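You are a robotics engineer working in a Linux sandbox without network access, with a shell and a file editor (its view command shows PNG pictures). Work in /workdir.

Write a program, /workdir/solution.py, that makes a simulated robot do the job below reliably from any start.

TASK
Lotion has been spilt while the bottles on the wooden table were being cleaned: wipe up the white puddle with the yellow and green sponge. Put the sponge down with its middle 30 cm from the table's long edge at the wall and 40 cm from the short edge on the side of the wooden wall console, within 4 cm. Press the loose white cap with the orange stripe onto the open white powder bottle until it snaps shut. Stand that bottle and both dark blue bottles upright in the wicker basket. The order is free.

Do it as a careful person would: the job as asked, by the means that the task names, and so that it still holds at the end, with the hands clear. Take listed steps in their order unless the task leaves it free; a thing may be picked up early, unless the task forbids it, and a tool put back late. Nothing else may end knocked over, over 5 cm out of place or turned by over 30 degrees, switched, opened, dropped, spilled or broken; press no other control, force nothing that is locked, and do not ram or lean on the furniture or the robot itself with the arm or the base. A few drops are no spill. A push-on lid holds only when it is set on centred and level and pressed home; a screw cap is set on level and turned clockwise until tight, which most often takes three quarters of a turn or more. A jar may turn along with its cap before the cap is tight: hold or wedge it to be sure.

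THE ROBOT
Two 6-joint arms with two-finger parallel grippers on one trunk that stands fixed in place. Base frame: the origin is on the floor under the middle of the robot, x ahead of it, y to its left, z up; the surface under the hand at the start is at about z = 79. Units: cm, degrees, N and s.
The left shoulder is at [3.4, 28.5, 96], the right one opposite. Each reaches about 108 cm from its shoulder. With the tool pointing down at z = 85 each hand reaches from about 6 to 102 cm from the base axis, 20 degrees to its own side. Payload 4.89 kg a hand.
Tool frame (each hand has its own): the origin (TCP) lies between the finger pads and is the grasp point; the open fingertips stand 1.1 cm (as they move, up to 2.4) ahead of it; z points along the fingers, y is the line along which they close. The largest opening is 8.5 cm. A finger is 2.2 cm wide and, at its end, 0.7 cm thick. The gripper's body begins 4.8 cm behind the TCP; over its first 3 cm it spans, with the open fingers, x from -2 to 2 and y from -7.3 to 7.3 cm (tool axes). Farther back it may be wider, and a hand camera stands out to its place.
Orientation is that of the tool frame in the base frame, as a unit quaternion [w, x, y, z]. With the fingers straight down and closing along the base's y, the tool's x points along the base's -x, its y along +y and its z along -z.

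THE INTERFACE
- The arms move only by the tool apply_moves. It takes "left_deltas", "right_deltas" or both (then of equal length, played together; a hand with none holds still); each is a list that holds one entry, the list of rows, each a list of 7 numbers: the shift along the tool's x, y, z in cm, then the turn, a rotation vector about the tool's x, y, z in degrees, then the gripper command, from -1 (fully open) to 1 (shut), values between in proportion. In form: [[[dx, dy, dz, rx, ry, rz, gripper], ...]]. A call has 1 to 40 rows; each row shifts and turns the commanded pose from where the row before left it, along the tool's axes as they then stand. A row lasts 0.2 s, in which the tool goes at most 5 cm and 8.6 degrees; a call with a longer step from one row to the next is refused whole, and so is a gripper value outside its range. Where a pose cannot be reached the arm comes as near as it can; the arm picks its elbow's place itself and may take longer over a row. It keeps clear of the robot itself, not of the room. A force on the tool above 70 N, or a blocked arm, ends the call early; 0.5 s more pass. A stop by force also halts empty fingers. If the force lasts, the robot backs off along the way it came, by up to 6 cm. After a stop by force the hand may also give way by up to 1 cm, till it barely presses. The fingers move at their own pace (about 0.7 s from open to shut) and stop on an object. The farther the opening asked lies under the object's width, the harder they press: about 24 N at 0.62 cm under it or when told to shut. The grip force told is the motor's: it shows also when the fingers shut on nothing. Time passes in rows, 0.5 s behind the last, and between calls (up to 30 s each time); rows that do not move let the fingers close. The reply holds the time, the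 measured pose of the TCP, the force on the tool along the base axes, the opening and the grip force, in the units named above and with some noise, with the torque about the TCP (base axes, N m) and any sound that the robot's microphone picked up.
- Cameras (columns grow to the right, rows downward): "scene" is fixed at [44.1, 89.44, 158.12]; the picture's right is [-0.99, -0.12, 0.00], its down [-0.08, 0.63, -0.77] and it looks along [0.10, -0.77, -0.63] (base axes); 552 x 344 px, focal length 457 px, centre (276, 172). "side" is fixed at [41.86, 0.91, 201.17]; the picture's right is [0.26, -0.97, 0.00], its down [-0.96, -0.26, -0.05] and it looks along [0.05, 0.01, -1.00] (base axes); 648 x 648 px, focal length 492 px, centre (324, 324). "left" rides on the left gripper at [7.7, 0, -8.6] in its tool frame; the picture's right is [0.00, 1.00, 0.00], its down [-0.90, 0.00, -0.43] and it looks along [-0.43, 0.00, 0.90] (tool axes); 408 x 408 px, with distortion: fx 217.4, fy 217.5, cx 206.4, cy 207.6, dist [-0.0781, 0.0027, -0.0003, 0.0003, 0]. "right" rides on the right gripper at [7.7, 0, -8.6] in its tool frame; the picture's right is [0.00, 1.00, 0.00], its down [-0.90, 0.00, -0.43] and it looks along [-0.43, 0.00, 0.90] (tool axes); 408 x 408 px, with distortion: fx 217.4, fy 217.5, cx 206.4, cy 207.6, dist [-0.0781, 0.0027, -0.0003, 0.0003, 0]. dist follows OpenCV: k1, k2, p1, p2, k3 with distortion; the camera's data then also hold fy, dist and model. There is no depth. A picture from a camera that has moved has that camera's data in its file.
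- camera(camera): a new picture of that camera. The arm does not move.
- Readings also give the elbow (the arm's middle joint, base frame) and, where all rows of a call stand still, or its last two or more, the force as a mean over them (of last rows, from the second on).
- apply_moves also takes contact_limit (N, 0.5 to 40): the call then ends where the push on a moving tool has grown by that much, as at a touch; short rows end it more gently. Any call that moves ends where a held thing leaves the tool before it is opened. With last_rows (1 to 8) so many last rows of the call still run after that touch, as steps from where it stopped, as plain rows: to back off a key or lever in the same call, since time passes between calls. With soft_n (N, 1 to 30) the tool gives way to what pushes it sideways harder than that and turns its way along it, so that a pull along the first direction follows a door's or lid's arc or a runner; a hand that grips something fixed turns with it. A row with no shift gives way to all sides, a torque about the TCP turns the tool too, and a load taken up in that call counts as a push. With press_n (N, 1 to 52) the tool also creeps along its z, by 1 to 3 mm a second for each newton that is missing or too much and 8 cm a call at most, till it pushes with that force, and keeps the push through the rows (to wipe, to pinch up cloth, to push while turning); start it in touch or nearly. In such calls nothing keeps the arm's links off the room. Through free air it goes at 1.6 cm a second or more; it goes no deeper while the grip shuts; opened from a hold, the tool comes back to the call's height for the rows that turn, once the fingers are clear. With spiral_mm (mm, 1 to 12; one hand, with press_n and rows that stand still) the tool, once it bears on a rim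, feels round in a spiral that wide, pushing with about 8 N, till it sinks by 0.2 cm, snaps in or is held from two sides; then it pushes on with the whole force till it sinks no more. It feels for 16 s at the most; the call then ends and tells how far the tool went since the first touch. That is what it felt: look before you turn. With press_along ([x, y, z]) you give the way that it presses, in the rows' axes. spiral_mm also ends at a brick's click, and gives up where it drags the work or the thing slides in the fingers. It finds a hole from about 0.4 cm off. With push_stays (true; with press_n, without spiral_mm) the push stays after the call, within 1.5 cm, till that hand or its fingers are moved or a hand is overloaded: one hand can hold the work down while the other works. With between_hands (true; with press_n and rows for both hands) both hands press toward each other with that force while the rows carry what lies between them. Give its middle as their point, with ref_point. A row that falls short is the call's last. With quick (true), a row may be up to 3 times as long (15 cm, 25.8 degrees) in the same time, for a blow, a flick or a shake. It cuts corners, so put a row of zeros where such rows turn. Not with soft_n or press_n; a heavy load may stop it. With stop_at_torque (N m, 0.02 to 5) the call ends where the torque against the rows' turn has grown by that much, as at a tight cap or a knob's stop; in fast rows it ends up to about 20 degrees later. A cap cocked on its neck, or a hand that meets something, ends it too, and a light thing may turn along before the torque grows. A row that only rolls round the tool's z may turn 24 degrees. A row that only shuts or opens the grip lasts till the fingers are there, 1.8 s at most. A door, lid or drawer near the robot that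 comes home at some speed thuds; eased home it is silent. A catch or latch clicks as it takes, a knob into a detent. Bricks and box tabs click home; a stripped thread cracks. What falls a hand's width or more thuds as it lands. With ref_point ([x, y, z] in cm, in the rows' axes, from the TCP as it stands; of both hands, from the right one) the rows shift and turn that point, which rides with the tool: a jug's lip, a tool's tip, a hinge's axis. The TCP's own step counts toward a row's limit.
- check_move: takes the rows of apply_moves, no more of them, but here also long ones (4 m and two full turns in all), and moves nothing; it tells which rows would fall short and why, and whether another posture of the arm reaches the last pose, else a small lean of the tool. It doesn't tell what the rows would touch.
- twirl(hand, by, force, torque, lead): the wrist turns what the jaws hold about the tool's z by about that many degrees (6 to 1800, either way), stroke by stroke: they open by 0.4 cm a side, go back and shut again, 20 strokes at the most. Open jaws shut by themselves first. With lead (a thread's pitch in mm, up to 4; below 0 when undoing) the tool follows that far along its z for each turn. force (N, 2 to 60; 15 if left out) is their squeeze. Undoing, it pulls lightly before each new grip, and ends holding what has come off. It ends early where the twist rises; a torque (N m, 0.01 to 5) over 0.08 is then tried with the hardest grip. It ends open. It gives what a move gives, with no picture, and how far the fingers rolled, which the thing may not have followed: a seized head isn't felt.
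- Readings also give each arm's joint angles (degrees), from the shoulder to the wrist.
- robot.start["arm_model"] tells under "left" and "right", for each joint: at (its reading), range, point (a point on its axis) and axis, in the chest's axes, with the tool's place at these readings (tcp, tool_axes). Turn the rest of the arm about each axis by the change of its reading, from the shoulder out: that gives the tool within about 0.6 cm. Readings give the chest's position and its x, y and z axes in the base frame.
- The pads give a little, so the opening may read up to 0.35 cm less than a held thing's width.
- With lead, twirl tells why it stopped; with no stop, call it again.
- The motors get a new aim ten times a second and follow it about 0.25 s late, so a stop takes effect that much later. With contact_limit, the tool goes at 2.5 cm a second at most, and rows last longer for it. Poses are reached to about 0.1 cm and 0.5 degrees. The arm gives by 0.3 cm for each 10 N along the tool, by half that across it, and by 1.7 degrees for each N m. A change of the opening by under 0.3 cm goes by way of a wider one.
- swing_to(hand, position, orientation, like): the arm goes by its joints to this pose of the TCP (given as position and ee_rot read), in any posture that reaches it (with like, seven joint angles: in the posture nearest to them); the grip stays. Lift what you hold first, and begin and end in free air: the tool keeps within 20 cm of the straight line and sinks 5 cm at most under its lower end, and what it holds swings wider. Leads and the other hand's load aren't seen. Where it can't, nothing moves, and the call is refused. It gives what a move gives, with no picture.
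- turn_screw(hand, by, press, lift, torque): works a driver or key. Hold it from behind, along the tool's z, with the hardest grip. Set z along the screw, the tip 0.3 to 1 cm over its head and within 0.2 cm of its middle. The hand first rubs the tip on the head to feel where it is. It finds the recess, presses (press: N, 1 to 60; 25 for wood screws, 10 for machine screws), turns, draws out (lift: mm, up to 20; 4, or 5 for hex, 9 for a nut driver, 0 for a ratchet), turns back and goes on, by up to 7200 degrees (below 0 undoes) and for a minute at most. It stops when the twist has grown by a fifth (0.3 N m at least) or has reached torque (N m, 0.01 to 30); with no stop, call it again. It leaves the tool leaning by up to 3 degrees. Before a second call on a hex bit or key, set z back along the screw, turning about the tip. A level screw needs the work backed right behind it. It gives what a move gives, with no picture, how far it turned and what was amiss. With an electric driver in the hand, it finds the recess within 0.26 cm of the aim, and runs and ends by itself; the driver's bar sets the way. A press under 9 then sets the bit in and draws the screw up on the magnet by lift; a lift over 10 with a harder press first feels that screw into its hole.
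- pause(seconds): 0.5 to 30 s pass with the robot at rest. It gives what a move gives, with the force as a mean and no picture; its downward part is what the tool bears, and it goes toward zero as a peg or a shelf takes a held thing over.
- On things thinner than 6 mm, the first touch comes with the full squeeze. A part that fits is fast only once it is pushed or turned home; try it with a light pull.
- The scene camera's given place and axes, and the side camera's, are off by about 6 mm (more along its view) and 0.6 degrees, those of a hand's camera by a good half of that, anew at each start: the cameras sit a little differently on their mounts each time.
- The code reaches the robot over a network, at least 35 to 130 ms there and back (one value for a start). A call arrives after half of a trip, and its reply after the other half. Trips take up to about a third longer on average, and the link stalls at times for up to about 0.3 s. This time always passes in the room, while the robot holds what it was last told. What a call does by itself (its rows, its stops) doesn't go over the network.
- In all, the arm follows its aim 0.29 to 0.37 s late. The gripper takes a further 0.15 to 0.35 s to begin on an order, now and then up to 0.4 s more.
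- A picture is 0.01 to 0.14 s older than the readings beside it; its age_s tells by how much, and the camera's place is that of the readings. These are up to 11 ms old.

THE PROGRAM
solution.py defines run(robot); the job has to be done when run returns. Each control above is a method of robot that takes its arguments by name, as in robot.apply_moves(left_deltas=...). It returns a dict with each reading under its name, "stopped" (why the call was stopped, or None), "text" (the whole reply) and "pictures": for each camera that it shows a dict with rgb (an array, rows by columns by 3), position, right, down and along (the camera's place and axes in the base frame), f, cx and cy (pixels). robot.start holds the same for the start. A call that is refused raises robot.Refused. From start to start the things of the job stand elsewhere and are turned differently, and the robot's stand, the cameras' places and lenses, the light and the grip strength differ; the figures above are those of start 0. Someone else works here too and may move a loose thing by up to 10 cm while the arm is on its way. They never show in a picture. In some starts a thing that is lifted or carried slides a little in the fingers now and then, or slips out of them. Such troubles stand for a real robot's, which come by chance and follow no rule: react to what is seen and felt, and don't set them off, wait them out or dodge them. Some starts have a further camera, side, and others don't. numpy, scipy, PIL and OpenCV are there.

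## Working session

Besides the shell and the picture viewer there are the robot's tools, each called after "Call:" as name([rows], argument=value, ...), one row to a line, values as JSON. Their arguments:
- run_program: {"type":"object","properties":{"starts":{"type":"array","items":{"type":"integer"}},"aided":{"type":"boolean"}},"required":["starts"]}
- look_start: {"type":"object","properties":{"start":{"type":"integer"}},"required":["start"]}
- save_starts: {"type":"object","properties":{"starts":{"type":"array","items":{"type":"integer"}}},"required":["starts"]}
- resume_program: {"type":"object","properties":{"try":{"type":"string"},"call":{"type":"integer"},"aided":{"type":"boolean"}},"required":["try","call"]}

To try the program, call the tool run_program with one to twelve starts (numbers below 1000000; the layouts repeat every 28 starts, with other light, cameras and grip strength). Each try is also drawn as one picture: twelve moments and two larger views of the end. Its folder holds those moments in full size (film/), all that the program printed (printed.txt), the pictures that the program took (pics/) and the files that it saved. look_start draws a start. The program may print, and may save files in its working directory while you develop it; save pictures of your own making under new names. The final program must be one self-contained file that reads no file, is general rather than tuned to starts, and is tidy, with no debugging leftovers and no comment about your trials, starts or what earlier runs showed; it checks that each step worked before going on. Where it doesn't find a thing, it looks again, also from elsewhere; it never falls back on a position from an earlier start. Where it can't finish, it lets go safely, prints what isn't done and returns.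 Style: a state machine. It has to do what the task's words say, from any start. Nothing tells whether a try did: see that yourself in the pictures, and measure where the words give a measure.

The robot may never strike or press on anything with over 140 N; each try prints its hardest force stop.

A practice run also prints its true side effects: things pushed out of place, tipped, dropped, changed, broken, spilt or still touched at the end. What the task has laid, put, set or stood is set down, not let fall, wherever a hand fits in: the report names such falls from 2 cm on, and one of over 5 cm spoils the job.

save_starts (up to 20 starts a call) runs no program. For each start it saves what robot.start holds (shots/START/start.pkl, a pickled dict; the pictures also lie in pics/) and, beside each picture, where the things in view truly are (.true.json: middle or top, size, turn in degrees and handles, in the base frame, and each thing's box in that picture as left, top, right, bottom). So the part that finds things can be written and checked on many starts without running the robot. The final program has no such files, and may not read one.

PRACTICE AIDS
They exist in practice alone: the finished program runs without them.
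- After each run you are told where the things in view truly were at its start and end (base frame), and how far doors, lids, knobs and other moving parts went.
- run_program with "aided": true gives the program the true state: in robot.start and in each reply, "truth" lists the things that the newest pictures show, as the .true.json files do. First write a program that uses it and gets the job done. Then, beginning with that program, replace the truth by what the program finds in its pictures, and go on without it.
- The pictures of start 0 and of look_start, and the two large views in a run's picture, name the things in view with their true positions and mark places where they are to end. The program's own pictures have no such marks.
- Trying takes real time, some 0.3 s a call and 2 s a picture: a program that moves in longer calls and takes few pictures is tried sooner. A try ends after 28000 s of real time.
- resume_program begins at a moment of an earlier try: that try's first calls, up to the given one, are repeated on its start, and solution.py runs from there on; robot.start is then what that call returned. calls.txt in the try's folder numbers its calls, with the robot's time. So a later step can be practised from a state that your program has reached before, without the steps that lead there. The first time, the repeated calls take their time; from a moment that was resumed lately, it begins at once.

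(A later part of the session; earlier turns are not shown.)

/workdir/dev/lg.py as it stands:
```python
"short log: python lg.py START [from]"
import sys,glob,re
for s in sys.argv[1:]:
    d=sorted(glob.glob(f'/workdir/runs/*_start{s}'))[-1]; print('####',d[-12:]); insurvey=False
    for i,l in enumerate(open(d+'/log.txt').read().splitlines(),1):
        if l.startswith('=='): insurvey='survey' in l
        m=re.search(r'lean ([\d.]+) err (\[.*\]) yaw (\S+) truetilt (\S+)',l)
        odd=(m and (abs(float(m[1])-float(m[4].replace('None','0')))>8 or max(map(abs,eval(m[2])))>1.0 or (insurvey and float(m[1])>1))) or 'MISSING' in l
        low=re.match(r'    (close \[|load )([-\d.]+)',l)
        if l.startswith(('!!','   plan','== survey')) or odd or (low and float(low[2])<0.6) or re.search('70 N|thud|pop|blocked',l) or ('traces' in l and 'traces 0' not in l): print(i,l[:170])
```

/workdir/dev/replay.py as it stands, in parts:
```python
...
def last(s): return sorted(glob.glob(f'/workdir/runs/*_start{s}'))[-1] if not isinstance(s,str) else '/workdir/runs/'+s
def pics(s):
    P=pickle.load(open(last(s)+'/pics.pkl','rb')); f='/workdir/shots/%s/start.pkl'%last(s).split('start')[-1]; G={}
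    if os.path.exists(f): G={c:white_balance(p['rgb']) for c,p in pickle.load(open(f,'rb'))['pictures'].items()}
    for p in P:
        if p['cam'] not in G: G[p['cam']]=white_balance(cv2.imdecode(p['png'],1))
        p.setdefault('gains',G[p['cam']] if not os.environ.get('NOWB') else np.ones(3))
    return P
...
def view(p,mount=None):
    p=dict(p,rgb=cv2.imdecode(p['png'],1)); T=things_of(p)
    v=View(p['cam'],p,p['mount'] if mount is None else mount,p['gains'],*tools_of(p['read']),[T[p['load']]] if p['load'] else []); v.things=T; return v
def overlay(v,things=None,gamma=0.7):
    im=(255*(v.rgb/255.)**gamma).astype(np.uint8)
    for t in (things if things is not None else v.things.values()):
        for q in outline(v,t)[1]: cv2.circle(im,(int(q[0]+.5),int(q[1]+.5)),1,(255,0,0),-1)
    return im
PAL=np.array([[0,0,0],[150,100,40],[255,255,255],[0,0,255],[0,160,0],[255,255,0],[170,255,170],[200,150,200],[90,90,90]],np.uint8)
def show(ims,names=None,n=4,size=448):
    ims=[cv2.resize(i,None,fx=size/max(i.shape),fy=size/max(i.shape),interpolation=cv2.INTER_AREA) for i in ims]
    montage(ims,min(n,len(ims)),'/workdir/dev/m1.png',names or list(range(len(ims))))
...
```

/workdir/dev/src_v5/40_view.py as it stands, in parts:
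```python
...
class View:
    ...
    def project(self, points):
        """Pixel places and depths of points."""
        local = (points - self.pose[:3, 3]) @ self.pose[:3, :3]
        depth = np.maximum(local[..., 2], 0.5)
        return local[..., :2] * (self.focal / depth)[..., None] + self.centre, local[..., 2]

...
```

Call:
run_program(starts=[600,601,602,603,604,605,606,607,608,609], aided=true)

```text
start 600: the program ran to its end; ended at 1128 s after 592 calls; force stops 0; side effects: blue bottle tipped; blue bottle was dropped, not set down; lotion bottle was let fall 28 cm into its place; picture: runs/031_start600/film.png
truly, at the start (base frame, cm): sponge middle [37.1, -28.0, 80.6]; wooden table top [60.0, 10.0, 79.0], turned -90.0 degrees; powder bottle middle [85.0, -7.5, 86.3], turned -142.0 degrees; wicker basket middle [35.2, 0.4, 84.5], turned 95.0 degrees; lotion bottle middle [68.2, -1.8, 88.4], turned -180.0 degrees; lotion bottle middle [96.4, -13.6, 88.4], turned -105.0 degrees; bottle cap middle [68.2, -1.8, 97.5], turned -179.0 degrees; wet wipe middle [45.1, -44.5, 82.6], its own corners [[39.1, -41.8, 81.6], [51.2, -43.2, 81.6], [51.6, -39.7, 82.7], [40.4, -40.7, 83.1]], 47% lying open; wet wipe middle [44.8, -44.8, 81.5], its own corners [[38.5, -45.0, 81.6], [50.8, -46.7, 81.7], [50.2, -51.5, 81.5], [37.9, -50.1, 81.5]], 66% lying open; wipes lid middle [43.9, -52.1, 84.5], turned to 163.2 degrees (shut 0.0, open 172.0); wet wipe middle [44.6, -46.8, 81.5], its own corners [[38.5, -45.0, 81.6], [50.9, -46.5, 81.6], [51.4, -41.6, 81.4], [39.1, -40.0, 81.4]], 67% lying open; wet wipes pack middle [44.7, -45.8, 81.2], turned -7.0 degrees
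truly, at the end (base frame, cm): sponge middle [69.8, -24.7, 80.6]; wooden table top [60.0, 10.0, 79.0], turned -90.0 degrees; powder bottle middle [35.6, 0.3, 87.1], turned -174.0 degrees; wicker basket middle [35.2, 0.3, 84.5], turned 95.0 degrees; lotion bottle middle [34.1, 9.8, 89.2], turned -175.0 degrees; lotion bottle middle [35.8, -10.6, 85.7], turned -76.0 degrees; wipes lid middle [43.9, -52.1, 84.5], turned to 163.2 degrees (shut 0.0, open 172.0)
truly, parts that move: wipes lid turns from 0 (shut) to 172 (open) degrees: 163.2 at the start, 163.2 to 163.2 on the way, 163.2 at the end; flip lid turns from 0 (shut) to 150 (open) degrees: -0 at the start, -0 to -0 on the way, -0 at the end; spray bottle trigger turns from 0 (shut) to 20 (open) degrees: -0 at the start, -0 to -0 on the way, -0 at the end
drop blue bottle -1.9 [45.0, -7.0, 118.0]
Trouble: the blue bottle left the fingers
Not done: standing the blue bottle in the basket.
calls 592 t 1128.0 cpu 71

start 601: the program ran to its end; ended at 575 s after 309 calls; force stops 0; side effects: none; picture: runs/031_start601/film.png
truly, at the start (base frame, cm): sponge middle [38.4, -14.1, 80.6]; wooden table top [60.0, 10.0, 79.0], turned -90.0 degrees; powder bottle middle [75.7, -4.2, 86.3], turned 170.0 degrees; wicker basket middle [38.2, 30.1, 84.5], turned -96.0 degrees; lotion bottle middle [95.7, 0.8, 88.4], turned -85.0 degrees; lotion bottle middle [82.3, -15.9, 88.4], turned -71.0 degrees; flip lid middle [83.5, 22.1, 96.9], turned to -0.0 degrees (shut 0.0, open 150.0); bottle cap middle [67.0, 7.0, 81.0], turned -90.0 degrees; lotion bottle middle [83.5, 22.1, 87.7], turned -90.0 degrees
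truly, at the end (base frame, cm): sponge middle [69.6, -24.9, 80.6]; wooden table top [60.0, 10.0, 79.0], turned -90.0 degrees; powder bottle middle [38.1, 30.0, 87.1], turned 174.0 degrees; wicker basket middle [38.2, 30.1, 84.5], turned -96.0 degrees; lotion bottle middle [37.1, 20.5, 89.2], turned -6.0 degrees; lotion bottle middle [39.6, 39.7, 89.2], turned -9.0 degrees; bottle cap middle [39.6, 39.7, 98.3], turned -9.0 degrees; wipes lid middle [43.9, -52.1, 84.5], turned to 163.2 degrees (shut 0.0, open 172.0)
truly, parts that move: flip lid turns from 0 (shut) to 150 (open) degrees: -0 at the start, -0 to -0 on the way, -0 at the end; wipes lid turns from 0 (shut) to 172 (open) degrees: 163.2 at the start, 163.2 to 163.2 on the way, 163.2 at the end
drop cap 0.7 [50.0, 25.0, 100.0]
Trouble: the cap left the fingers
Trouble: the cap is not between the fingers
The job is done.
calls 309 t 574.8 cpu 52

start 602: the program ran to its end; ended at 637 s after 364 calls; force stops 0; side effects: none; picture: runs/031_start602/film.png
truly, at the start (base frame, cm): sponge middle [35.4, -23.3, 80.6]; wooden table top [60.0, 5.0, 79.0], turned -90.0 degrees; powder bottle middle [79.8, 25.5, 86.3], turned -119.0 degrees; wicker basket middle [46.9, 8.6, 84.5], turned 88.0 degrees; lotion bottle middle [91.0, 2.3, 88.4], turned -36.0 degrees; lotion bottle middle [81.6, -30.6, 88.4], turned 99.0 degrees; bottle cap middle [81.6, -30.6, 97.5], turned 99.0 degrees; bottle cap middle [67.0, 2.0, 81.0], turned -90.0 degrees; wet wipe middle [45.1, -49.5, 82.6], its own corners [[39.1, -46.8, 81.6], [51.2, -48.3, 81.6], [51.6, -44.7, 82.7], [40.4, -45.7, 83.1]], 47% lying open; wet wipe middle [44.8, -49.8, 81.5], its own corners [[38.5, -50.0, 81.6], [50.8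, -51.7, 81.7], [50.2, -56.5, 81.5], [37.9, -55.1, 81.5]], 66% lying open; wet wipes pack middle [44.7, -50.8, 81.2], turned -7.0 degrees
truly, at the end (base frame, cm): sponge middle [69.3, -29.9, 80.6]; wooden table top [60.0, 5.0, 79.0], turned -90.0 degrees; powder bottle middle [46.9, 8.5, 87.1], turned 178.0 degrees; wicker basket middle [46.9, 8.6, 84.5], turned 88.0 degrees; lotion bottle middle [47.2, 17.8, 89.2], turned -2.0 degrees; lotion bottle middle [46.1, -1.0, 89.2], turned 178.0 degrees; wipes lid middle [43.9, -57.1, 84.5], turned to 163.2 degrees (shut 0.0, open 172.0); wet wipe middle [45.1, -49.5, 82.6], its own corners [[39.1, -46.8, 81.6], [51.2, -48.3, 81.6], [51.6, -44.7, 82.7], [40.4, -45.7, 83.1]], 47% lying open
truly, parts that move: flip lid turns from 0 (shut) to 150 (open) degrees: -0 at the start, -0 to -0 on the way, -0 at the end; spray bottle trigger turns from 0 (shut) to 20 (open) degrees: -0 at the start, -0 to -0 on the way, -0 at the end; wipes lid turns from 0 (shut) to 172 (open) degrees: 163.2 at the start, 163.2 to 163.2 on the way, 163.2 at the end
drop cap 0.5 [59.0, 5.0, 100.0]
Trouble: the cap left the fingers
Trouble: the cap left the fingers
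The job is done.
calls 364 t 636.5 cpu 41

start 603: the program ran to its end; ended at 1716 s after 964 calls; force stops 0; side effects: none; picture: runs/031_start603/film.png
truly, at the start (base frame, cm): sponge middle [44.0, -19.6, 80.6]; wooden table top [65.0, 10.0, 79.0], turned -90.0 degrees; powder bottle middle [85.1, -8.2, 86.3], turned 149.0 degrees; wicker basket middle [44.0, 32.2, 84.5], turned 165.0 degrees; lotion bottle middle [83.3, 5.5, 88.4], turned -58.0 degrees; lotion bottle middle [102.1, -31.0, 88.4], turned 74.0 degrees; wet wipe middle [50.1, -44.5, 82.6], its own corners [[44.1, -41.8, 81.6], [56.2, -43.3, 81.6], [56.6, -39.7, 82.7], [45.4, -40.7, 83.1]], 47% lying open
truly, at the end (base frame, cm): sponge middle [74.3, -24.2, 80.6]; wooden table top [65.0, 10.0, 79.0], turned -90.0 degrees; powder bottle middle [43.8, 31.9, 87.1], turned -119.0 degrees; wicker basket middle [44.0, 32.2, 84.5], turned 165.0 degrees; lotion bottle middle [52.9, 29.7, 89.2], turned 74.0 degrees; lotion bottle middle [34.6, 34.7, 89.2], turned -101.0 degrees; bottle cap middle [34.6, 34.7, 98.3], turned -101.0 degrees; wipes lid middle [48.9, -52.1, 84.5], turned to 163.2 degrees (shut 0.0, open 172.0)
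truly, parts that move: flip lid turns from 0 (shut) to 150 (open) degrees: -0 at the start, -0 to -0 on the way, -0 at the end; wipes lid turns from 0 (shut) to 172 (open) degrees: 163.2 at the start, 163.2 to 163.2 on the way, 163.2 at the end; spray bottle trigger turns from 0 (shut) to 20 (open) degrees: -0 at the start, -0 to -0 on the way, -0 at the end
Trouble: the powder bottle left the fingers
drop cap -2.9 [58.0, 28.0, 103.0]
Trouble: the cap left the fingers
Trouble: the blue bottle did not come to rest where it should
Trouble: the blue bottle did not come to rest where it should
The job is done.
calls 964 t 1716.0 cpu 128

start 604: the program ran to its end; ended at 500 s after 275 calls; force stops 0; side effects: blue bottle was dropped, not set down; lotion bottle was let fall 16 cm into its place; picture: runs/031_start604/film.png
truly, at the start (base frame, cm): sponge middle [52.7, -27.0, 80.6]; wooden table top [70.0, 10.0, 79.0], turned -90.0 degrees; powder bottle middle [86.0, 20.8, 86.3], turned -145.0 degrees; wicker basket middle [45.6, 22.5, 84.5], turned 32.0 degrees; lotion bottle middle [101.1, 11.6, 88.4], turned 27.0 degrees; lotion bottle middle [83.7, -9.6, 88.4], turned 54.0 degrees; flip lid middle [93.5, 34.4, 96.9], turned to -0.0 degrees (shut 0.0, open 150.0); nail brush middle [80.0, 42.0, 80.7], turned -20.0 degrees; lotion bottle middle [93.5, 34.4, 87.7], turned -90.0 degrees; bottle cap middle [77.0, 7.0, 81.0], turned -90.0 degrees
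truly, at the end (base frame, cm): sponge middle [79.4, -24.8, 80.6]; wooden table top [70.0, 10.0, 79.0], turned -90.0 degrees; powder bottle middle [45.2, 23.0, 87.1], turned 125.0 degrees; wicker basket middle [45.6, 22.7, 84.5], turned 33.0 degrees; lotion bottle middle [53.7, 28.0, 89.2], turned 123.0 degrees; lotion bottle middle [37.4, 17.4, 89.2], turned 118.0 degrees; wipes lid middle [53.9, -52.1, 84.5], turned to 163.2 degrees (shut 0.0, open 172.0)
truly, parts that move: flip lid turns from 0 (shut) to 150 (open) degrees: -0 at the start, -0 to -0 on the way, -0 at the end; wipes lid turns from 0 (shut) to 172 (open) degrees: 163.2 at the start, 163.2 to 163.2 on the way, 163.2 at the end
drop other blue bottle -1.8 [51.0, 14.0, 111.0]
Trouble: the other blue bottle left the fingers
The job is done.
calls 275 t 499.4 cpu 42

start 605: the program ran to its end; ended at 575 s after 334 calls; force stops 0; side effects: none; picture: runs/031_start605/film.png
truly, at the start (base frame, cm): sponge middle [45.2, -21.6, 80.6]; wooden table top [65.0, 10.0, 79.0], turned -90.0 degrees; powder bottle middle [76.4, -1.7, 86.3], turned -161.0 degrees; wicker basket middle [36.3, 18.6, 84.5], turned -76.0 degrees; lotion bottle middle [97.4, 7.7, 88.4], turned 43.0 degrees; lotion bottle middle [98.2, -2.5, 88.4], turned 1.0 degrees; flip lid middle [84.2, 25.2, 96.9], turned to -0.0 degrees (shut 0.0, open 150.0); bottle cap middle [72.0, 7.0, 81.0], turned -90.0 degrees; lotion bottle middle [84.2, 25.2, 87.7], turned -90.0 degrees
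truly, at the end (base frame, cm): sponge middle [74.8, -24.7, 80.6]; wooden table top [65.0, 10.0, 79.0], turned -90.0 degrees; powder bottle middle [36.5, 18.6, 87.1], turned -166.0 degrees; wicker basket middle [36.3, 18.6, 84.5], turned -76.0 degrees; lotion bottle middle [34.0, 27.7, 89.2], turned 15.0 degrees; lotion bottle middle [38.9, 9.2, 89.2], turned 15.0 degrees; wipes lid middle [48.9, -52.1, 84.5], turned to 163.2 degrees (shut 0.0, open 172.0)
truly, parts that move: flip lid turns from 0 (shut) to 150 (open) degrees: -0 at the start, -0 to -0 on the way, -0 at the end; wipes lid turns from 0 (shut) to 172 (open) degrees: 163.2 at the start, 163.2 to 163.2 on the way, 163.2 at the end
drop cap 2.7 [51.0, 16.0, 100.0]
Trouble: the cap left the fingers
Trouble: the other blue bottle did not come to rest where it should
The job is done.
calls 334 t 574.8 cpu 41

start 606: the program ran to its end; ended at 566 s after 309 calls; force stops 0; side effects: none; picture: runs/031_start606/film.png
truly, at the start (base frame, cm): sponge middle [51.3, -13.7, 80.6]; wooden table top [70.0, 15.0, 79.0], turned -90.0 degrees; powder bottle middle [90.4, 34.4, 86.3], turned -49.0 degrees; wicker basket middle [48.5, 22.9, 84.5], turned 60.0 degrees; lotion bottle middle [85.8, 8.8, 88.4], turned 124.0 degrees; lotion bottle middle [83.6, -4.0, 88.4], turned 13.0 degrees; bottle cap middle [85.8, 8.8, 97.5], turned 124.0 degrees; bottle cap middle [77.0, 12.0, 81.0], turned -90.0 degrees; bottle cap middle [83.6, -4.0, 97.5], turned 13.0 degrees
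truly, at the end (base frame, cm): sponge middle [79.2, -19.7, 80.6]; wooden table top [70.0, 15.0, 79.0], turned -90.0 degrees; powder bottle middle [48.6, 22.8, 87.1], turned -30.0 degrees; wicker basket middle [48.5, 22.9, 84.5], turned 60.0 degrees; lotion bottle middle [43.7, 14.5, 89.2], turned 151.0 degrees; lotion bottle middle [53.2, 31.0, 89.2], turned -31.0 degrees
truly, parts that move: flip lid turns from 0 (shut) to 150 (open) degrees: -0 at the start, -0 to -0 on the way, -0 at the end; wipes lid turns from 0 (shut) to 172 (open) degrees: 163.2 at the start, 163.2 to 163.2 on the way, 163.2 at the end
drop cap 3.5 [64.0, 21.0, 99.0]
Trouble: the cap left the fingers
Trouble: the cap is not between the fingers
The job is done.
calls 309 t 565.1 cpu 47

start 607: the program ran to its end; ended at 547 s after 316 calls; force stops 0; side effects: none; picture: runs/031_start607/film.png
truly, at the start (base frame, cm): sponge middle [54.8, 10.6, 80.6]; wooden table top [70.0, 15.0, 79.0], turned -90.0 degrees; powder bottle middle [96.6, 3.6, 86.3], turned -29.0 degrees; wicker basket middle [50.9, 38.6, 84.5], turned 9.0 degrees; lotion bottle middle [103.6, -9.3, 88.4], turned -16.0 degrees; lotion bottle middle [85.6, 16.1, 88.4], turned 166.0 degrees
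truly, at the end (base frame, cm): sponge middle [79.2, -19.8, 80.6]; wooden table top [70.0, 15.0, 79.0], turned -90.0 degrees; powder bottle middle [50.7, 38.7, 87.1], turned 91.0 degrees; wicker basket middle [50.9, 38.6, 84.5], turned 9.0 degrees; lotion bottle middle [41.3, 37.4, 89.2], turned 99.0 degrees; lotion bottle middle [60.2, 39.9, 89.2], turned -79.0 degrees; bottle cap middle [41.3, 37.4, 98.3], turned 99.0 degrees; bottle cap middle [50.7, 38.7, 94.8], turned 91.0 degrees; bottle cap middle [60.2, 39.9, 98.3], turned -79.0 degrees
truly, parts that move: flip lid turns from 0 (shut) to 150 (open) degrees: -0 at the start, -0 to -0 on the way, -0 at the end; wipes lid turns from 0 (shut) to 172 (open) degrees: 163.2 at the start, 163.2 to 163.2 on the way, 163.2 at the end
drop cap -0.4 [67.0, 30.0, 103.0]
Trouble: the cap left the fingers
The job is done.
calls 316 t 546.3 cpu 44

start 608: the program ran to its end; ended at 443 s after 246 calls; force stops 0; side effects: none; picture: runs/031_start608/film.png
truly, at the start (base frame, cm): sponge middle [48.5, -18.8, 80.6]; wooden table top [70.0, 5.0, 79.0], turned -90.0 degrees; powder bottle middle [95.5, -12.9, 86.3], turned 22.0 degrees; wicker basket middle [41.5, 25.8, 84.5], turned -87.0 degrees; lotion bottle middle [92.8, 9.1, 88.4], turned 91.0 degrees; lotion bottle middle [90.7, -28.0, 88.4], turned -147.0 degrees; flip lid middle [86.3, 20.2, 96.9], turned to -0.0 degrees (shut 0.0, open 150.0); wet wipe middle [55.1, -49.5, 82.6], its own corners [[49.1, -46.8, 81.6], [61.2, -48.3, 81.6], [61.6, -44.7, 82.7], [50.4, -45.7, 83.1]], 47% lying open; bottle cap middle [90.7, -28.0, 97.5], turned -147.0 degrees; wipes lid middle [53.9, -57.1, 84.5], turned to 163.2 degrees (shut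 0.0, open 172.0); wet wipe middle [54.6, -51.8, 81.5], its own corners [[48.5, -50.0, 81.6], [60.8, -51.5, 81.6], [61.4, -46.6, 81.4], [49.1, -45.0, 81.4]], 67% lying open; wet wipes pack middle [54.7, -50.8, 81.2], turned -7.0 degrees; lotion bottle middle [86.3, 20.2, 87.7], turned -90.0 degrees; bottle cap middle [77.0, 2.0, 81.0], turned -90.0 degrees; bottle cap middle [92.8, 9.1, 97.5], turned 91.0 degrees
truly, at the end (base frame, cm): sponge middle [79.3, -29.8, 80.6]; wooden table top [70.0, 5.0, 79.0], turned -90.0 degrees; powder bottle middle [41.4, 25.9, 87.1], turned 18.0 degrees; wicker basket middle [41.5, 25.8, 84.5], turned -87.0 degrees; lotion bottle middle [42.0, 16.2, 89.2], turned 4.0 degrees; lotion bottle middle [41.0, 35.3, 89.2], turned 1.0 degrees; bottle cap middle [41.0, 35.3, 98.3], turned 1.0 degrees; wipes lid middle [53.9, -57.1, 84.5], turned to 163.2 degrees (shut 0.0, open 172.0)
truly, parts that move: flip lid turns from 0 (shut) to 150 (open) degrees: -0 at the start, -0 to -0 on the way, -0 at the end; wipes lid turns from 0 (shut) to 172 (open) degrees: 163.2 at the start, 163.2 to 163.2 on the way, 163.2 at the end
drop other blue bottle 3.0 [57.0, 22.0, 107.0]
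Trouble: the other blue bottle left the fingers
The job is done.
calls 246 t 442.6 cpu 29

start 609: the program ran to its end; ended at 638 s after 355 calls; force stops 0; side effects: none; picture: runs/031_start609/film.png
truly, at the start (base frame, cm): sponge middle [37.8, -10.3, 80.6]; wooden table top [65.0, 10.0, 79.0], turned -90.0 degrees; powder bottle middle [76.1, 17.9, 86.3], turned 159.0 degrees; wicker basket middle [47.8, 27.4, 84.5], turned -154.0 degrees; lotion bottle middle [81.9, 4.6, 88.4], turned -143.0 degrees; lotion bottle middle [85.5, -7.9, 88.4], turned 161.0 degrees; flip lid middle [88.5, 35.2, 96.9], turned to -0.0 degrees (shut 0.0, open 150.0); bottle cap middle [81.9, 4.6, 97.5], turned -143.0 degrees; lotion bottle middle [88.5, 35.2, 87.7], turned -90.0 degrees; nail brush middle [75.0, 42.0, 80.7], turned -20.0 degrees; wet wipe middle [50.1, -44.5, 82.6], its own corners [[44.1, -41.8, 81.6], [56.2, -43.3, 81.6], [56.6, -39.7, 82.7], [45.4, -40.7, 83.1]], 47% lying open; bottle cap middle [85.5, -7.9, 97.5], turned 161.0 degrees; wet wipes pack middle [49.7, -45.8, 81.2], turned -7.0 degrees; bottle cap middle [72.0, 7.0, 81.0], turned -90.0 degrees; wipes lid middle [48.9, -52.1, 84.5], turned to 163.2 degrees (shut 0.0, open 172.0)
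truly, at the end (base frame, cm): sponge middle [74.3, -24.8, 80.6]; wooden table top [65.0, 10.0, 79.0], turned -90.0 degrees; powder bottle middle [48.0, 27.4, 87.1], turned 131.0 degrees; wicker basket middle [47.8, 27.4, 84.5], turned -154.0 degrees; lotion bottle middle [39.5, 23.4, 89.2], turned 115.0 degrees; lotion bottle middle [56.1, 31.8, 89.2], turned 119.0 degrees; wipes lid middle [48.9, -52.1, 84.5], turned to 163.2 degrees (shut 0.0, open 172.0)
truly, parts that move: flip lid turns from 0 (shut) to 150 (open) degrees: -0 at the start, -0 to -0 on the way, -0 at the end; wipes lid turns from 0 (shut) to 172 (open) degrees: 163.2 at the start, 163.2 to 163.2 on the way, 163.2 at the end; spray bottle trigger turns from 0 (shut) to 20 (open) degrees: -0 at the start, -0 to -0 on the way, -0 at the end
drop cap -2.0 [57.0, 20.0, 100.0]
Trouble: the cap left the fingers
Not done: capping the powder bottle.
calls 355 t 637.7 cpu 54
```

```bash
cd /workdir/dev; python lg.py 600 601 602 603 604 605 606 609 | cut -c1-140
```

```text
#### 031_start600
1 == survey 
40    plan powder bottle put right 0.1 [37.0, 15.0, 0.0] 4.1
77    plan cap cap left 2.4 [-90.0, 15.0, 0.0] 4.1
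114    plan blue bottle put right 0.8 [-16.0, 30.0, 0.0] 4.1
137 100 188.2 r 2 [45.27, -6.53, 127.34] F [0.17, 0.11, -0.78] gap 8.47 0.1   thud, thud
138 !! put the blue bottle left the fingers
141 == survey blue bottle
177     blue bottle [35.6, -11.1, 85.6] yaw -82 lean 65.1 err [0.08, -0.14, -0.36] yaw -1 truetilt 66
183    plan sponge wipe right 0.8 [77.0, -0.0, 0.0] 6.4
209     traces 16 [57.1, -21.0, 79.0]
239    plan powder bottle relay left 0.1 [5.0, -0.0, -0.0] 4.1
279    plan blue bottle nudge right 0.1 [-0.0, -0.0, 0.0] 0
289 == survey blue bottle
321     blue bottle [35.6, -11.1, 85.6] yaw -82 lean 65.1 err [0.18, -0.44, -0.16] yaw -6 truetilt 65
327    plan blue bottle nudge right 0.1 [-0.0, -0.0, 0.0] 0
336 == survey blue bottle
367     blue bottle [35.6, -11.1, 85.6] yaw -82 lean 65.1 err [0.18, -0.44, -0.26] yaw -6 truetilt 65
373    plan blue bottle nudge right 0.1 [-0.0, -0.0, 0.0] 0
382 == survey blue bottle
413     blue bottle [35.4, -10.7, 85.6] yaw -77 lean 64.1 err [-0.01, -0.06, -0.23] yaw -1 truetilt 65
419    plan blue bottle nudge right 0.0 [15.0, -0.0, 0.0] 0
428 == survey blue bottle
459     blue bottle [35.4, -10.7, 85.6] yaw -77 lean 64.1 err [-0.01, -0.06, -0.13] yaw -1 truetilt 65
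465    plan blue bottle nudge right 0.0 [15.0, -0.0, 0.0] 0
474 == survey blue bottle
505     blue bottle [35.4, -10.7, 85.6] yaw -77 lean 64.1 err [-0.01, -0.06, -0.13] yaw -1 truetilt 65
511    plan blue bottle nudge right 0.0 [15.0, -0.0, 0.0] 0
520 == survey blue bottle
551     blue bottle [35.4, -10.7, 85.6] yaw -77 lean 64.1 err [-0.01, -0.06, -0.13] yaw -1 truetilt 65
557    plan powder bottle put left 0.0 [-1.0, -0.0, -0.0] 4.1
594    plan other blue bottle put left 0.1 [-0.0, -0.0, 0.0] 4.1
630 == survey 
662     blue bottle [35.4, -10.7, 85.6] yaw -77 lean 64.1 err [-0.01, -0.06, -0.23] yaw -1 truetilt 65
668 == survey 
698     blue bottle [35.4, -10.7, 85.6] yaw -77 lean 64.1 err [-0.01, -0.06, -0.23] yaw -1 truetilt 65
704 == survey 
734     blue bottle [35.4, -10.7, 85.6] yaw -77 lean 64.1 err [-0.01, -0.06, -0.23] yaw -1 truetilt 65
740 == survey 
770     blue bottle [35.4, -10.7, 85.6] yaw -77 lean 64.1 err [-0.01, -0.06, -0.23] yaw -1 truetilt 65
776 == survey 
#### 031_start601
1 == survey 
40    plan powder bottle put left 0.1 [-10.0, -0.0, 0.0] 4.1
76    plan cap cap left 0.1 [-90.0, -0.0, 0.0] 4.1
94 68 129.8 l 2 [50.23, 24.9, 100.96] F [0.07, -0.11, -0.14] gap 8.52 0.0   thud
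95 !! seat_cap the cap left the fingers
96 !! cap the cap left the fingers
99 == survey cap
137    plan cap put left 48.4 [66.0, -0.0, -0.0] 4.1
145     cap [59.4, 40.4, 81.0] yaw 65 lean 180.0 err [-0.01, -0.31, 0.05] yaw -0 truetilt 0
156     cap [59.4, 40.4, 83.5] yaw 65 lean 178.7 err [-0.09, -0.24, -0.44] yaw -0 truetilt 0
162     cap [67.8, 18.9, 84.9] yaw -60 lean 178.7 err [-0.17, 0.24, -0.54] yaw 0 truetilt 1
172     cap [67.8, 19.3, 81.0] yaw -59 lean 180.0 err [-0.1, 0.29, 0.05] yaw 1 truetilt 0
173    plan cap put right 51.6 [31.0, 45.0, -0.0] 7.0
181     cap [68.0, 19.1, 81.0] yaw -56 lean 180.0 err [0.06, 0.06, 0.05] yaw 4 truetilt 0
187 !! take the cap is not between the fingers
191 == survey cap
230    plan cap cap left 0.1 [-60.0, -0.0, 0.0] 4.1
267    plan blue bottle put left 1.1 [-25.0, 30.0, 0.0] 4.1
304    plan other blue bottle put left 1.4 [-11.0, 30.0, 0.0] 4.1
340    plan sponge wipe right 0.0 [2.0, -0.0, 0.0] 6.4
385 == survey 
#### 031_start602
1 == survey 
40    plan powder bottle put left 0.9 [59.0, 30.0, 0.0] 4.1
76    plan cap cap left 0.3 [-90.0, -0.0, 0.0] 4.1
95 69 122.2 l 2 [58.74, 5.46, 101.15] F [0.0, -0.08, -0.08] gap 8.48 0.0   thud
96 !! seat_cap the cap left the fingers
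97 !! cap the cap left the fingers
100 == survey cap
138    plan cap put right 27.7 [127.0, -45.0, -0.0] 7.0
174    plan cap cap left 0.4 [-59.0, -0.0, 0.0] 4.1
194 139 246.8 l 22 [54.86, 6.98, 101.24] F [1.2, 0.1, 0.1] gap 0.02 22.8  stopped in row 21 (left hand): the held thing left the tool; the c
195 !! seat_cap the cap left the fingers
196 !! cap the cap left the fingers
200 == survey cap
238    plan cap put right 48.0 [-4.0, -0.0, -0.0] 7.0
245     cap [80.6, -2.6, 81.0] yaw 87 lean 90.0 err [-0.08, 0.1, 0.04] yaw 1 truetilt 105
257     cap [80.8, -2.7, 83.8] yaw 87 lean 96.3 err [0.1, 0.12, -0.21] yaw 1 truetilt 105
273     cap [79.4, -9.7, 81.0] yaw -119 lean 90.0 err [0.13, -0.07, 0.04] yaw 2 truetilt 105
274    plan cap put right 43.1 [-29.0, 30.0, 0.0] 7.0
281     cap [79.4, -9.6, 81.0] yaw -122 lean 90.0 err [0.13, -0.01, 0.04] yaw -1 truetilt 105
292     cap [79.4, -9.6, 84.0] yaw -123 lean 88.8 err [0.15, -0.0, -0.09] yaw -3 truetilt 107
298     cap [75.2, -13.6, 85.5] yaw -4 lean 4.2 err [-0.1, 0.06, 0.29] yaw 1 truetilt 18
309    plan cap cap right 0.0 [-4.0, -0.0, 0.0] 4.1
342    plan blue bottle put left 0.3 [-37.0, 30.0, 0.0] 4.1
381    plan other blue bottle put right 0.2 [-81.0, -0.0, 0.0] 4.1
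420    plan sponge wipe right 0.6 [68.0, -0.0, 0.0] 6.4
465 == survey 
#### 031_start603
1 == survey 
40    plan powder bottle put left 0.5 [-30.0, 15.0, 0.0] 4.1
61 !! put the powder bottle left the fingers
65 == survey powder bottle
103    plan powder bottle put left 0.4 [-32.0, 15.0, 0.0] 4.1
140    plan cap cap left 2.5 [-91.0, -0.0, 0.0] 4.1
159 115 224.5 l 2 [58.19, 28.45, 104.03] F [0.16, -0.08, 0.15] gap 8.5 0.0   thud, thud
160 !! seat_cap the cap left the fingers
161 !! cap the cap left the fingers
164 == survey cap
202    plan sponge wipe right 0.0 [-28.0, -0.0, 0.0] 6.4
247    plan powder bottle relay left 0.1 [62.0, 0.0, -0.0] 4.1
285    plan cap nudge left 1.2 [-15.0, -0.0, 0.0] 0
294 == survey cap
333    plan cap nudge left 0.8 [-15.0, -0.0, 0.0] 0
342 == survey cap
380    plan cap nudge left 0.9 [-15.0, -0.0, 0.0] 0
390 == survey cap
429    plan cap nudge left 0.7 [75.0, -0.0, 0.0] 0
439 == survey cap
478    plan cap nudge left 0.8 [75.0, -0.0, 0.0] 0
487 == survey cap
522     cap MISSING
525 == survey cap
559     cap MISSING
562 == survey cap
596     cap MISSING
599    plan powder bottle put left 0.0 [-31.0, 0.0, 0.0] 4.1
635    plan other blue bottle put left 0.1 [-59.0, 15.0, 0.0] 4.1
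671    plan blue bottle put right 0.8 [-2.0, 30.0, 0.0] 4.1
704 !! put the blue bottle did not come to rest where it should
722 == survey blue bottle
759     cap MISSING
762 == survey blue bottle
796     cap MISSING
799 == survey blue bottle
833     cap MISSING
836    plan blue bottle put left 0.0 [-62.0, 0.0, -0.0] 4.1
866 !! put the blue bottle did not come to rest where it should
884 == survey blue bottle
923    plan other blue bottle relay left 0.1 [78.0, -0.0, 0.0] 4.1
959    plan powder bottle relay left 0.1 [60.0, 0.0, -0.0] 4.1
994    plan cap put left 51.4 [31.0, -0.0, -0.0] 4.1
1014     cap [51.4, 27.5, 84.8] yaw 30 lean 171.9 err [0.38, 0.19, -0.02] yaw -1 truetilt 180
1021     cap [40.3, 7.9, 84.8] yaw -89 lean 178.2 err [-0.06, -0.12, 0.23] yaw 0 truetilt 169
1032    plan cap put right 49.2 [179.0, -60.0, -0.0] 7.0
1068     cap [40.3, 8.1, 81.0] yaw -93 lean 90.0 err [-0.23, 0.0, 0.04] yaw -1 truetilt 105
1069    plan cap put right 15.6 [177.0, -60.0, 0.0] 7.0
1076     cap [40.5, 8.1, 81.0] yaw -93 lean 90.0 err [-0.05, -0.02, 0.04] yaw -1 truetilt 105
1105    plan powder bottle put left 0.0 [-30.0, 0.0, -0.0] 4.1
1142    plan cap cap left 0.0 [-65.0, -0.0, -0.0] 4.1
1178    plan other blue bottle put left 0.0 [-31.0, -0.0, 0.0] 4.1
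1203    plan other blue bottle put left 0.0 [-32.0, -0.0, 0.0] 4.1
1240    plan blue bottle put left 1.5 [-2.0, 0.0, -0.0] 4.1
1276 == survey 
#### 031_start604
1 == survey 
40    plan powder bottle put left 0.0 [35.0, -0.0, 0.0] 4.1
77    plan cap cap left 0.1 [-90.0, -0.0, 0.0] 4.1
110    plan other blue bottle put left 1.2 [-48.0, 45.0, 0.0] 4.1
131 94 169.3 l 2 [50.78, 13.94, 119.41] F [-0.08, -0.04, -0.98] gap 8.53 0.1   thud, thud
132 !! put the other blue bottle left the fingers
135 == survey other blue bottle
169     other blue bottle [51.1, 27.2, 83.6] yaw 82 lean 90.0 err [-0.06, 0.05, 0.05] yaw 81 truetilt 90
174    plan other blue bottle put left 12.2 [-98.0, 10.0, 0.0] 4.4
213    plan blue bottle put right 0.1 [55.0, 15.0, 0.0] 4.1
251    plan other blue bottle put left 0.0 [34.0, -0.0, -0.0] 4.1
289    plan sponge wipe right 0.1 [-67.0, -0.0, 0.0] 6.4
335 == survey 
#### 031_start605
1 == survey 
38    plan powder bottle put left 0.1 [18.0, -0.0, 0.0] 4.1
74    plan cap cap left 0.1 [-89.0, -0.0, 0.0] 4.1
93 67 118.5 l 2 [51.29, 15.5, 100.8] F [0.14, -0.02, -0.03] gap 8.49 0.0   thud
94 !! seat_cap the cap left the fingers
95 !! cap the cap left the fingers
98 == survey cap
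133    plan cap put left 43.0 [24.0, 30.0, 0.0] 7.0
140     cap [71.6, 21.7, 81.0] yaw -67 lean 90.0 err [0.02, -0.01, 0.04] yaw -3 truetilt 105
152     cap [71.7, 21.6, 83.9] yaw -67 lean 91.4 err [0.06, -0.09, 0.03] yaw -3 truetilt 105
158     cap [68.8, 23.1, 85.0] yaw -179 lean 3.4 err [-0.0, 0.06, 0.13] yaw 1 truetilt 14
169    plan cap cap left 0.0 [-1.0, -0.0, 0.0] 4.1
204    plan blue bottle put right 0.8 [1.0, 45.0, 0.0] 4.1
242    plan other blue bottle put left 0.9 [-32.0, 30.0, 0.0] 4.1
273 !! put the other blue bottle did not come to rest where it should
291 == survey other blue bottle
327    plan other blue bottle put left 1.7 [90.0, 0.0, -0.0] 4.1
364    plan sponge wipe right 0.0 [-24.0, -0.0, 0.0] 6.4
392     traces 41 [62.3, -12.8, 79.0]
422 == survey 
#### 031_start606
1 == survey 
40    plan powder bottle put left 0.1 [-49.0, -0.0, 0.0] 4.1
76    plan cap cap left 6.9 [-1.0, 15.0, 0.0] 7.0
95 69 127.6 l 2 [64.27, 20.75, 99.41] F [0.08, -0.07, 0.09] gap 8.51 0.1   thud
96 !! seat_cap the cap left the fingers
97 !! cap the cap left the fingers
100 == survey cap
138    plan cap put left 49.5 [-59.0, -30.0, 0.0] 4.1
146     cap [64.2, 20.6, 81.0] yaw 121 lean 180.0 err [0.11, -0.01, 0.05] yaw 0 truetilt 0
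158     cap [64.1, 20.8, 83.2] yaw 121 lean 177.1 err [-0.0, 0.08, -0.8] yaw -0 truetilt 0
164     cap [69.2, 8.1, 84.9] yaw 120 lean 179.9 err [0.02, -0.02, -0.78] yaw 0 truetilt 3
174     cap [69.4, 8.3, 81.0] yaw 120 lean 180.0 err [0.11, -0.02, 0.05] yaw 0 truetilt 0
175    plan cap put right 50.4 [30.0, 45.0, -0.0] 7.0
183     cap [69.4, 8.2, 81.0] yaw 122 lean 180.0 err [0.14, -0.06, 0.05] yaw 2 truetilt 0
189 !! take the cap is not between the fingers
193 == survey cap
232    plan cap cap left 0.0 [-60.0, -0.0, 0.0] 4.1
266    plan blue bottle put left 0.1 [-56.0, 15.0, 0.0] 4.1
304    plan other blue bottle put left 0.5 [14.0, 15.0, 0.0] 4.1
340    plan sponge wipe right 0.1 [-48.0, -0.0, 0.0] 6.4
385 == survey 
#### 031_start609
1 == survey 
40    plan powder bottle put left 0.0 [-21.0, -0.0, 0.0] 4.1
76    plan cap cap left 4.3 [-75.0, -0.0, 0.0] 4.1
96 !! seat_cap the cap left the fingers
97 !! cap the cap left the fingers
100 == survey cap
135     cap MISSING
138 == survey cap
172     cap MISSING
175 == survey cap
209     cap MISSING
212    plan blue bottle put left 0.2 [38.0, 15.0, 0.0] 4.1
249    plan other blue bottle put left 0.6 [-19.0, 30.0, 0.0] 4.1
285    plan sponge wipe right 0.0 [-7.0, -0.0, 0.0] 6.4
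329 == survey 
366     cap MISSING
369 == survey 
403     cap MISSING
406 == survey 
440     cap MISSING
443 == survey 
477     cap MISSING
480 == survey 
```

```bash
cd /workdir/dev; sed -n '263,274p' ../runs/031_start605/log.txt | cut -c1-190; echo; sed -n '56,62p;279,293p' ../runs/031_start603/log.txt | cut -c1-190; grep -n "    cap " ../runs/031_start603/log.txt | sed -n '1,16p' | cut -c1-120; cat > t_x.py <<'E'
from replay import *
ims=[];n=[]
def crop(v,c,r=60):
    u=v.project(np.array(c,float))[0].astype(int); im=overlay(v,[],0.8); im=np.pad(im,((r,r),(r,r),(0,0))); cl=np.pad(PAL[v.colours],((r,r),(r,r),(0,0)))
    return [a[max(u[1],0):u[1]+2*r,max(u[0],0):u[0]+2*r] for a in (im,cl)]
for s,lo,c in ((609,100,[47.8,27.4,82]),(603,487,[44,32,82])):
    P=pics(s); L=open(last(s)+'/log.txt').read().splitlines()
    idx=[int(l.split()[-1]) for l in L[lo:lo+36] if ' pic ' in l]
    print(s,[(t['name'],t['centre'],t.get('tilt')) for i in idx for t in (P[i]['truth'] or []) if t.get('size',[0])[0]==7.0][:1])
    for i in [i for i in idx if P[i]['cam']=='side']+[i for i in idx if P[i]['cam']=='left'][:3]:
        ims+=crop(view(P[i]),c,85); n+=[f'{s}:{i}','']
show(ims,n,8,200)
E
python t_x.py
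```

```text
186 314.3 l 22 [62.99, 17.74, 119.42] F [-0.6, 0.1, -3.5] gap 4.38 31.9   
187 319.4 l 22 [33.94, 28.01, 112.09] F [-1.0, 0.4, -3.9] gap 4.38 32.1   
188 pic scene 83
189 pic side 84
190 pic left 85
    load 0.88
    other blue bottle [34.0, 27.9, 103.1] yaw -168 lean 1.0 err [-0.03, -0.05, -0.4] yaw -3 truetilt 2
191 320.6 l 1 [34.09, 27.93, 111.66] F [0.3, 0.2, -3.4] gap 4.38 31.1   
192 322.6 l 32 [34.04, 27.95, 109.13] F [0.2, 0.2, -3.6] gap 4.17 31.1 {'contact_limit': 3.5} stopped in row 7 (left hand): the force on the tool changed by as much as was as 
193 324.1 l 4 [34.05, 28.02, 112.38] F [-0.1, -0.1, -3.4] gap 4.17 31.4   
!! put the other blue bottle did not come to rest where it should
== recover other blue bottle

42 pic side 19
43 pic left 20
    load 1.0
    powder bottle [85.2, -8.3, 89.1] yaw 150 lean 0.9 err [0.03, -0.04, -0.23] yaw 1 truetilt 0
44 87.1 l 33 [78.49, -3.78, 111.67] F [1.9, 0.5, -0.8] gap 0.01 35.3  stopped in row 10 (left hand): the held thing left the tool; the commanded pose  
!! put the powder bottle left the fingers
== recover powder bottle
204 387.9 l 7 [59.95, -0.17, 98.29] F [-0.2, 0.0, 0.4] gap 6.79 0.0   
205 pic scene 89
206 pic side 90
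207 pic left 91
    close [0.95, 110.0]
    powder bottle [59.9, -0.1, 86.4] yaw 149 lean 0.0 err [-0.08, -0.02, 0.05] yaw 0 truetilt 0
   plan cap nudge left 1.2 [-15.0, -0.0, 0.0] 0
== nudge cap
208 390.6 l 1 [60.0, -0.19, 98.28] F [0.11, 0.21, -0.06] gap 0.0 30.3   
209 394.6 l 16 [53.81, 24.21, 93.44] F [0.9, 0.2, 0.1] gap 0.0 31.2   
210 396.4 l 6 [53.66, 24.34, 88.41] F [-0.3, -0.5, 0.8] gap 0.0 30.4   
211 398.5 l 9 [53.76, 24.26, 86.28] F [-0.3, -1.2, 1.3] gap 0.0 30.3 {'contact_limit': 4} stopped in row 8 (left hand): the force on the tool changed by as much as was as 
212 401.2 l 10 [51.72, 27.79, 86.24] F [-1.5, -0.6, 7.6] gap 0.0 30.5 {'press_n': 8, 'press_along': [-0.0010487781934195174, -0.00793388694411253, 0.9999679762383689]}  
213 403.5 l 8 [51.87, 27.83, 92.93] F [-0.4, -0.6, -0.1] gap 0.0 30.8   
214 408.1 l 19 [38.11, 70.05, 121.65] F [0.4, 0.5, -0.1] gap 0.0 30.2   
37:    cap [71.9, 7.0, 81.0] yaw 89 lean 0.0 
100:    cap [71.9, 7.0, 81.0] yaw 89 lean 0.0 
147:    cap [71.9, 7.0, 81.0] yaw 90 lean 0.0 err [-0.08, -0.01, 0.05] yaw -0 truetilt 0
199:    cap [53.7, 24.4, 81.8] yaw -131 lean 90.0 
330:    cap [52.9, 25.1, 81.8] yaw -137 lean 90.0 
377:    cap [52.8, 24.9, 81.8] yaw -137 lean 90.0 
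426:    cap [52.5, 24.9, 81.8] yaw -144 lean 90.0 
475:    cap [52.6, 25.0, 81.8] yaw -146 lean 90.0 
522:    cap MISSING
559:    cap MISSING
596:    cap MISSING
759:    cap MISSING
796:    cap MISSING
833:    cap MISSING
920:    cap [51.0, 27.3, 81.8] yaw 31 lean 180.0 
1002:    cap [51.1, 27.3, 81.8] yaw 30 lean 180.0 err [0.01, -0.01, 0.05] yaw -1 truetilt 180
609 [('bottle cap', [57.4, 20.5, 92.0], 0)]
603 [('bottle cap', [51.1, 27.3, 81.8], 180)]
```

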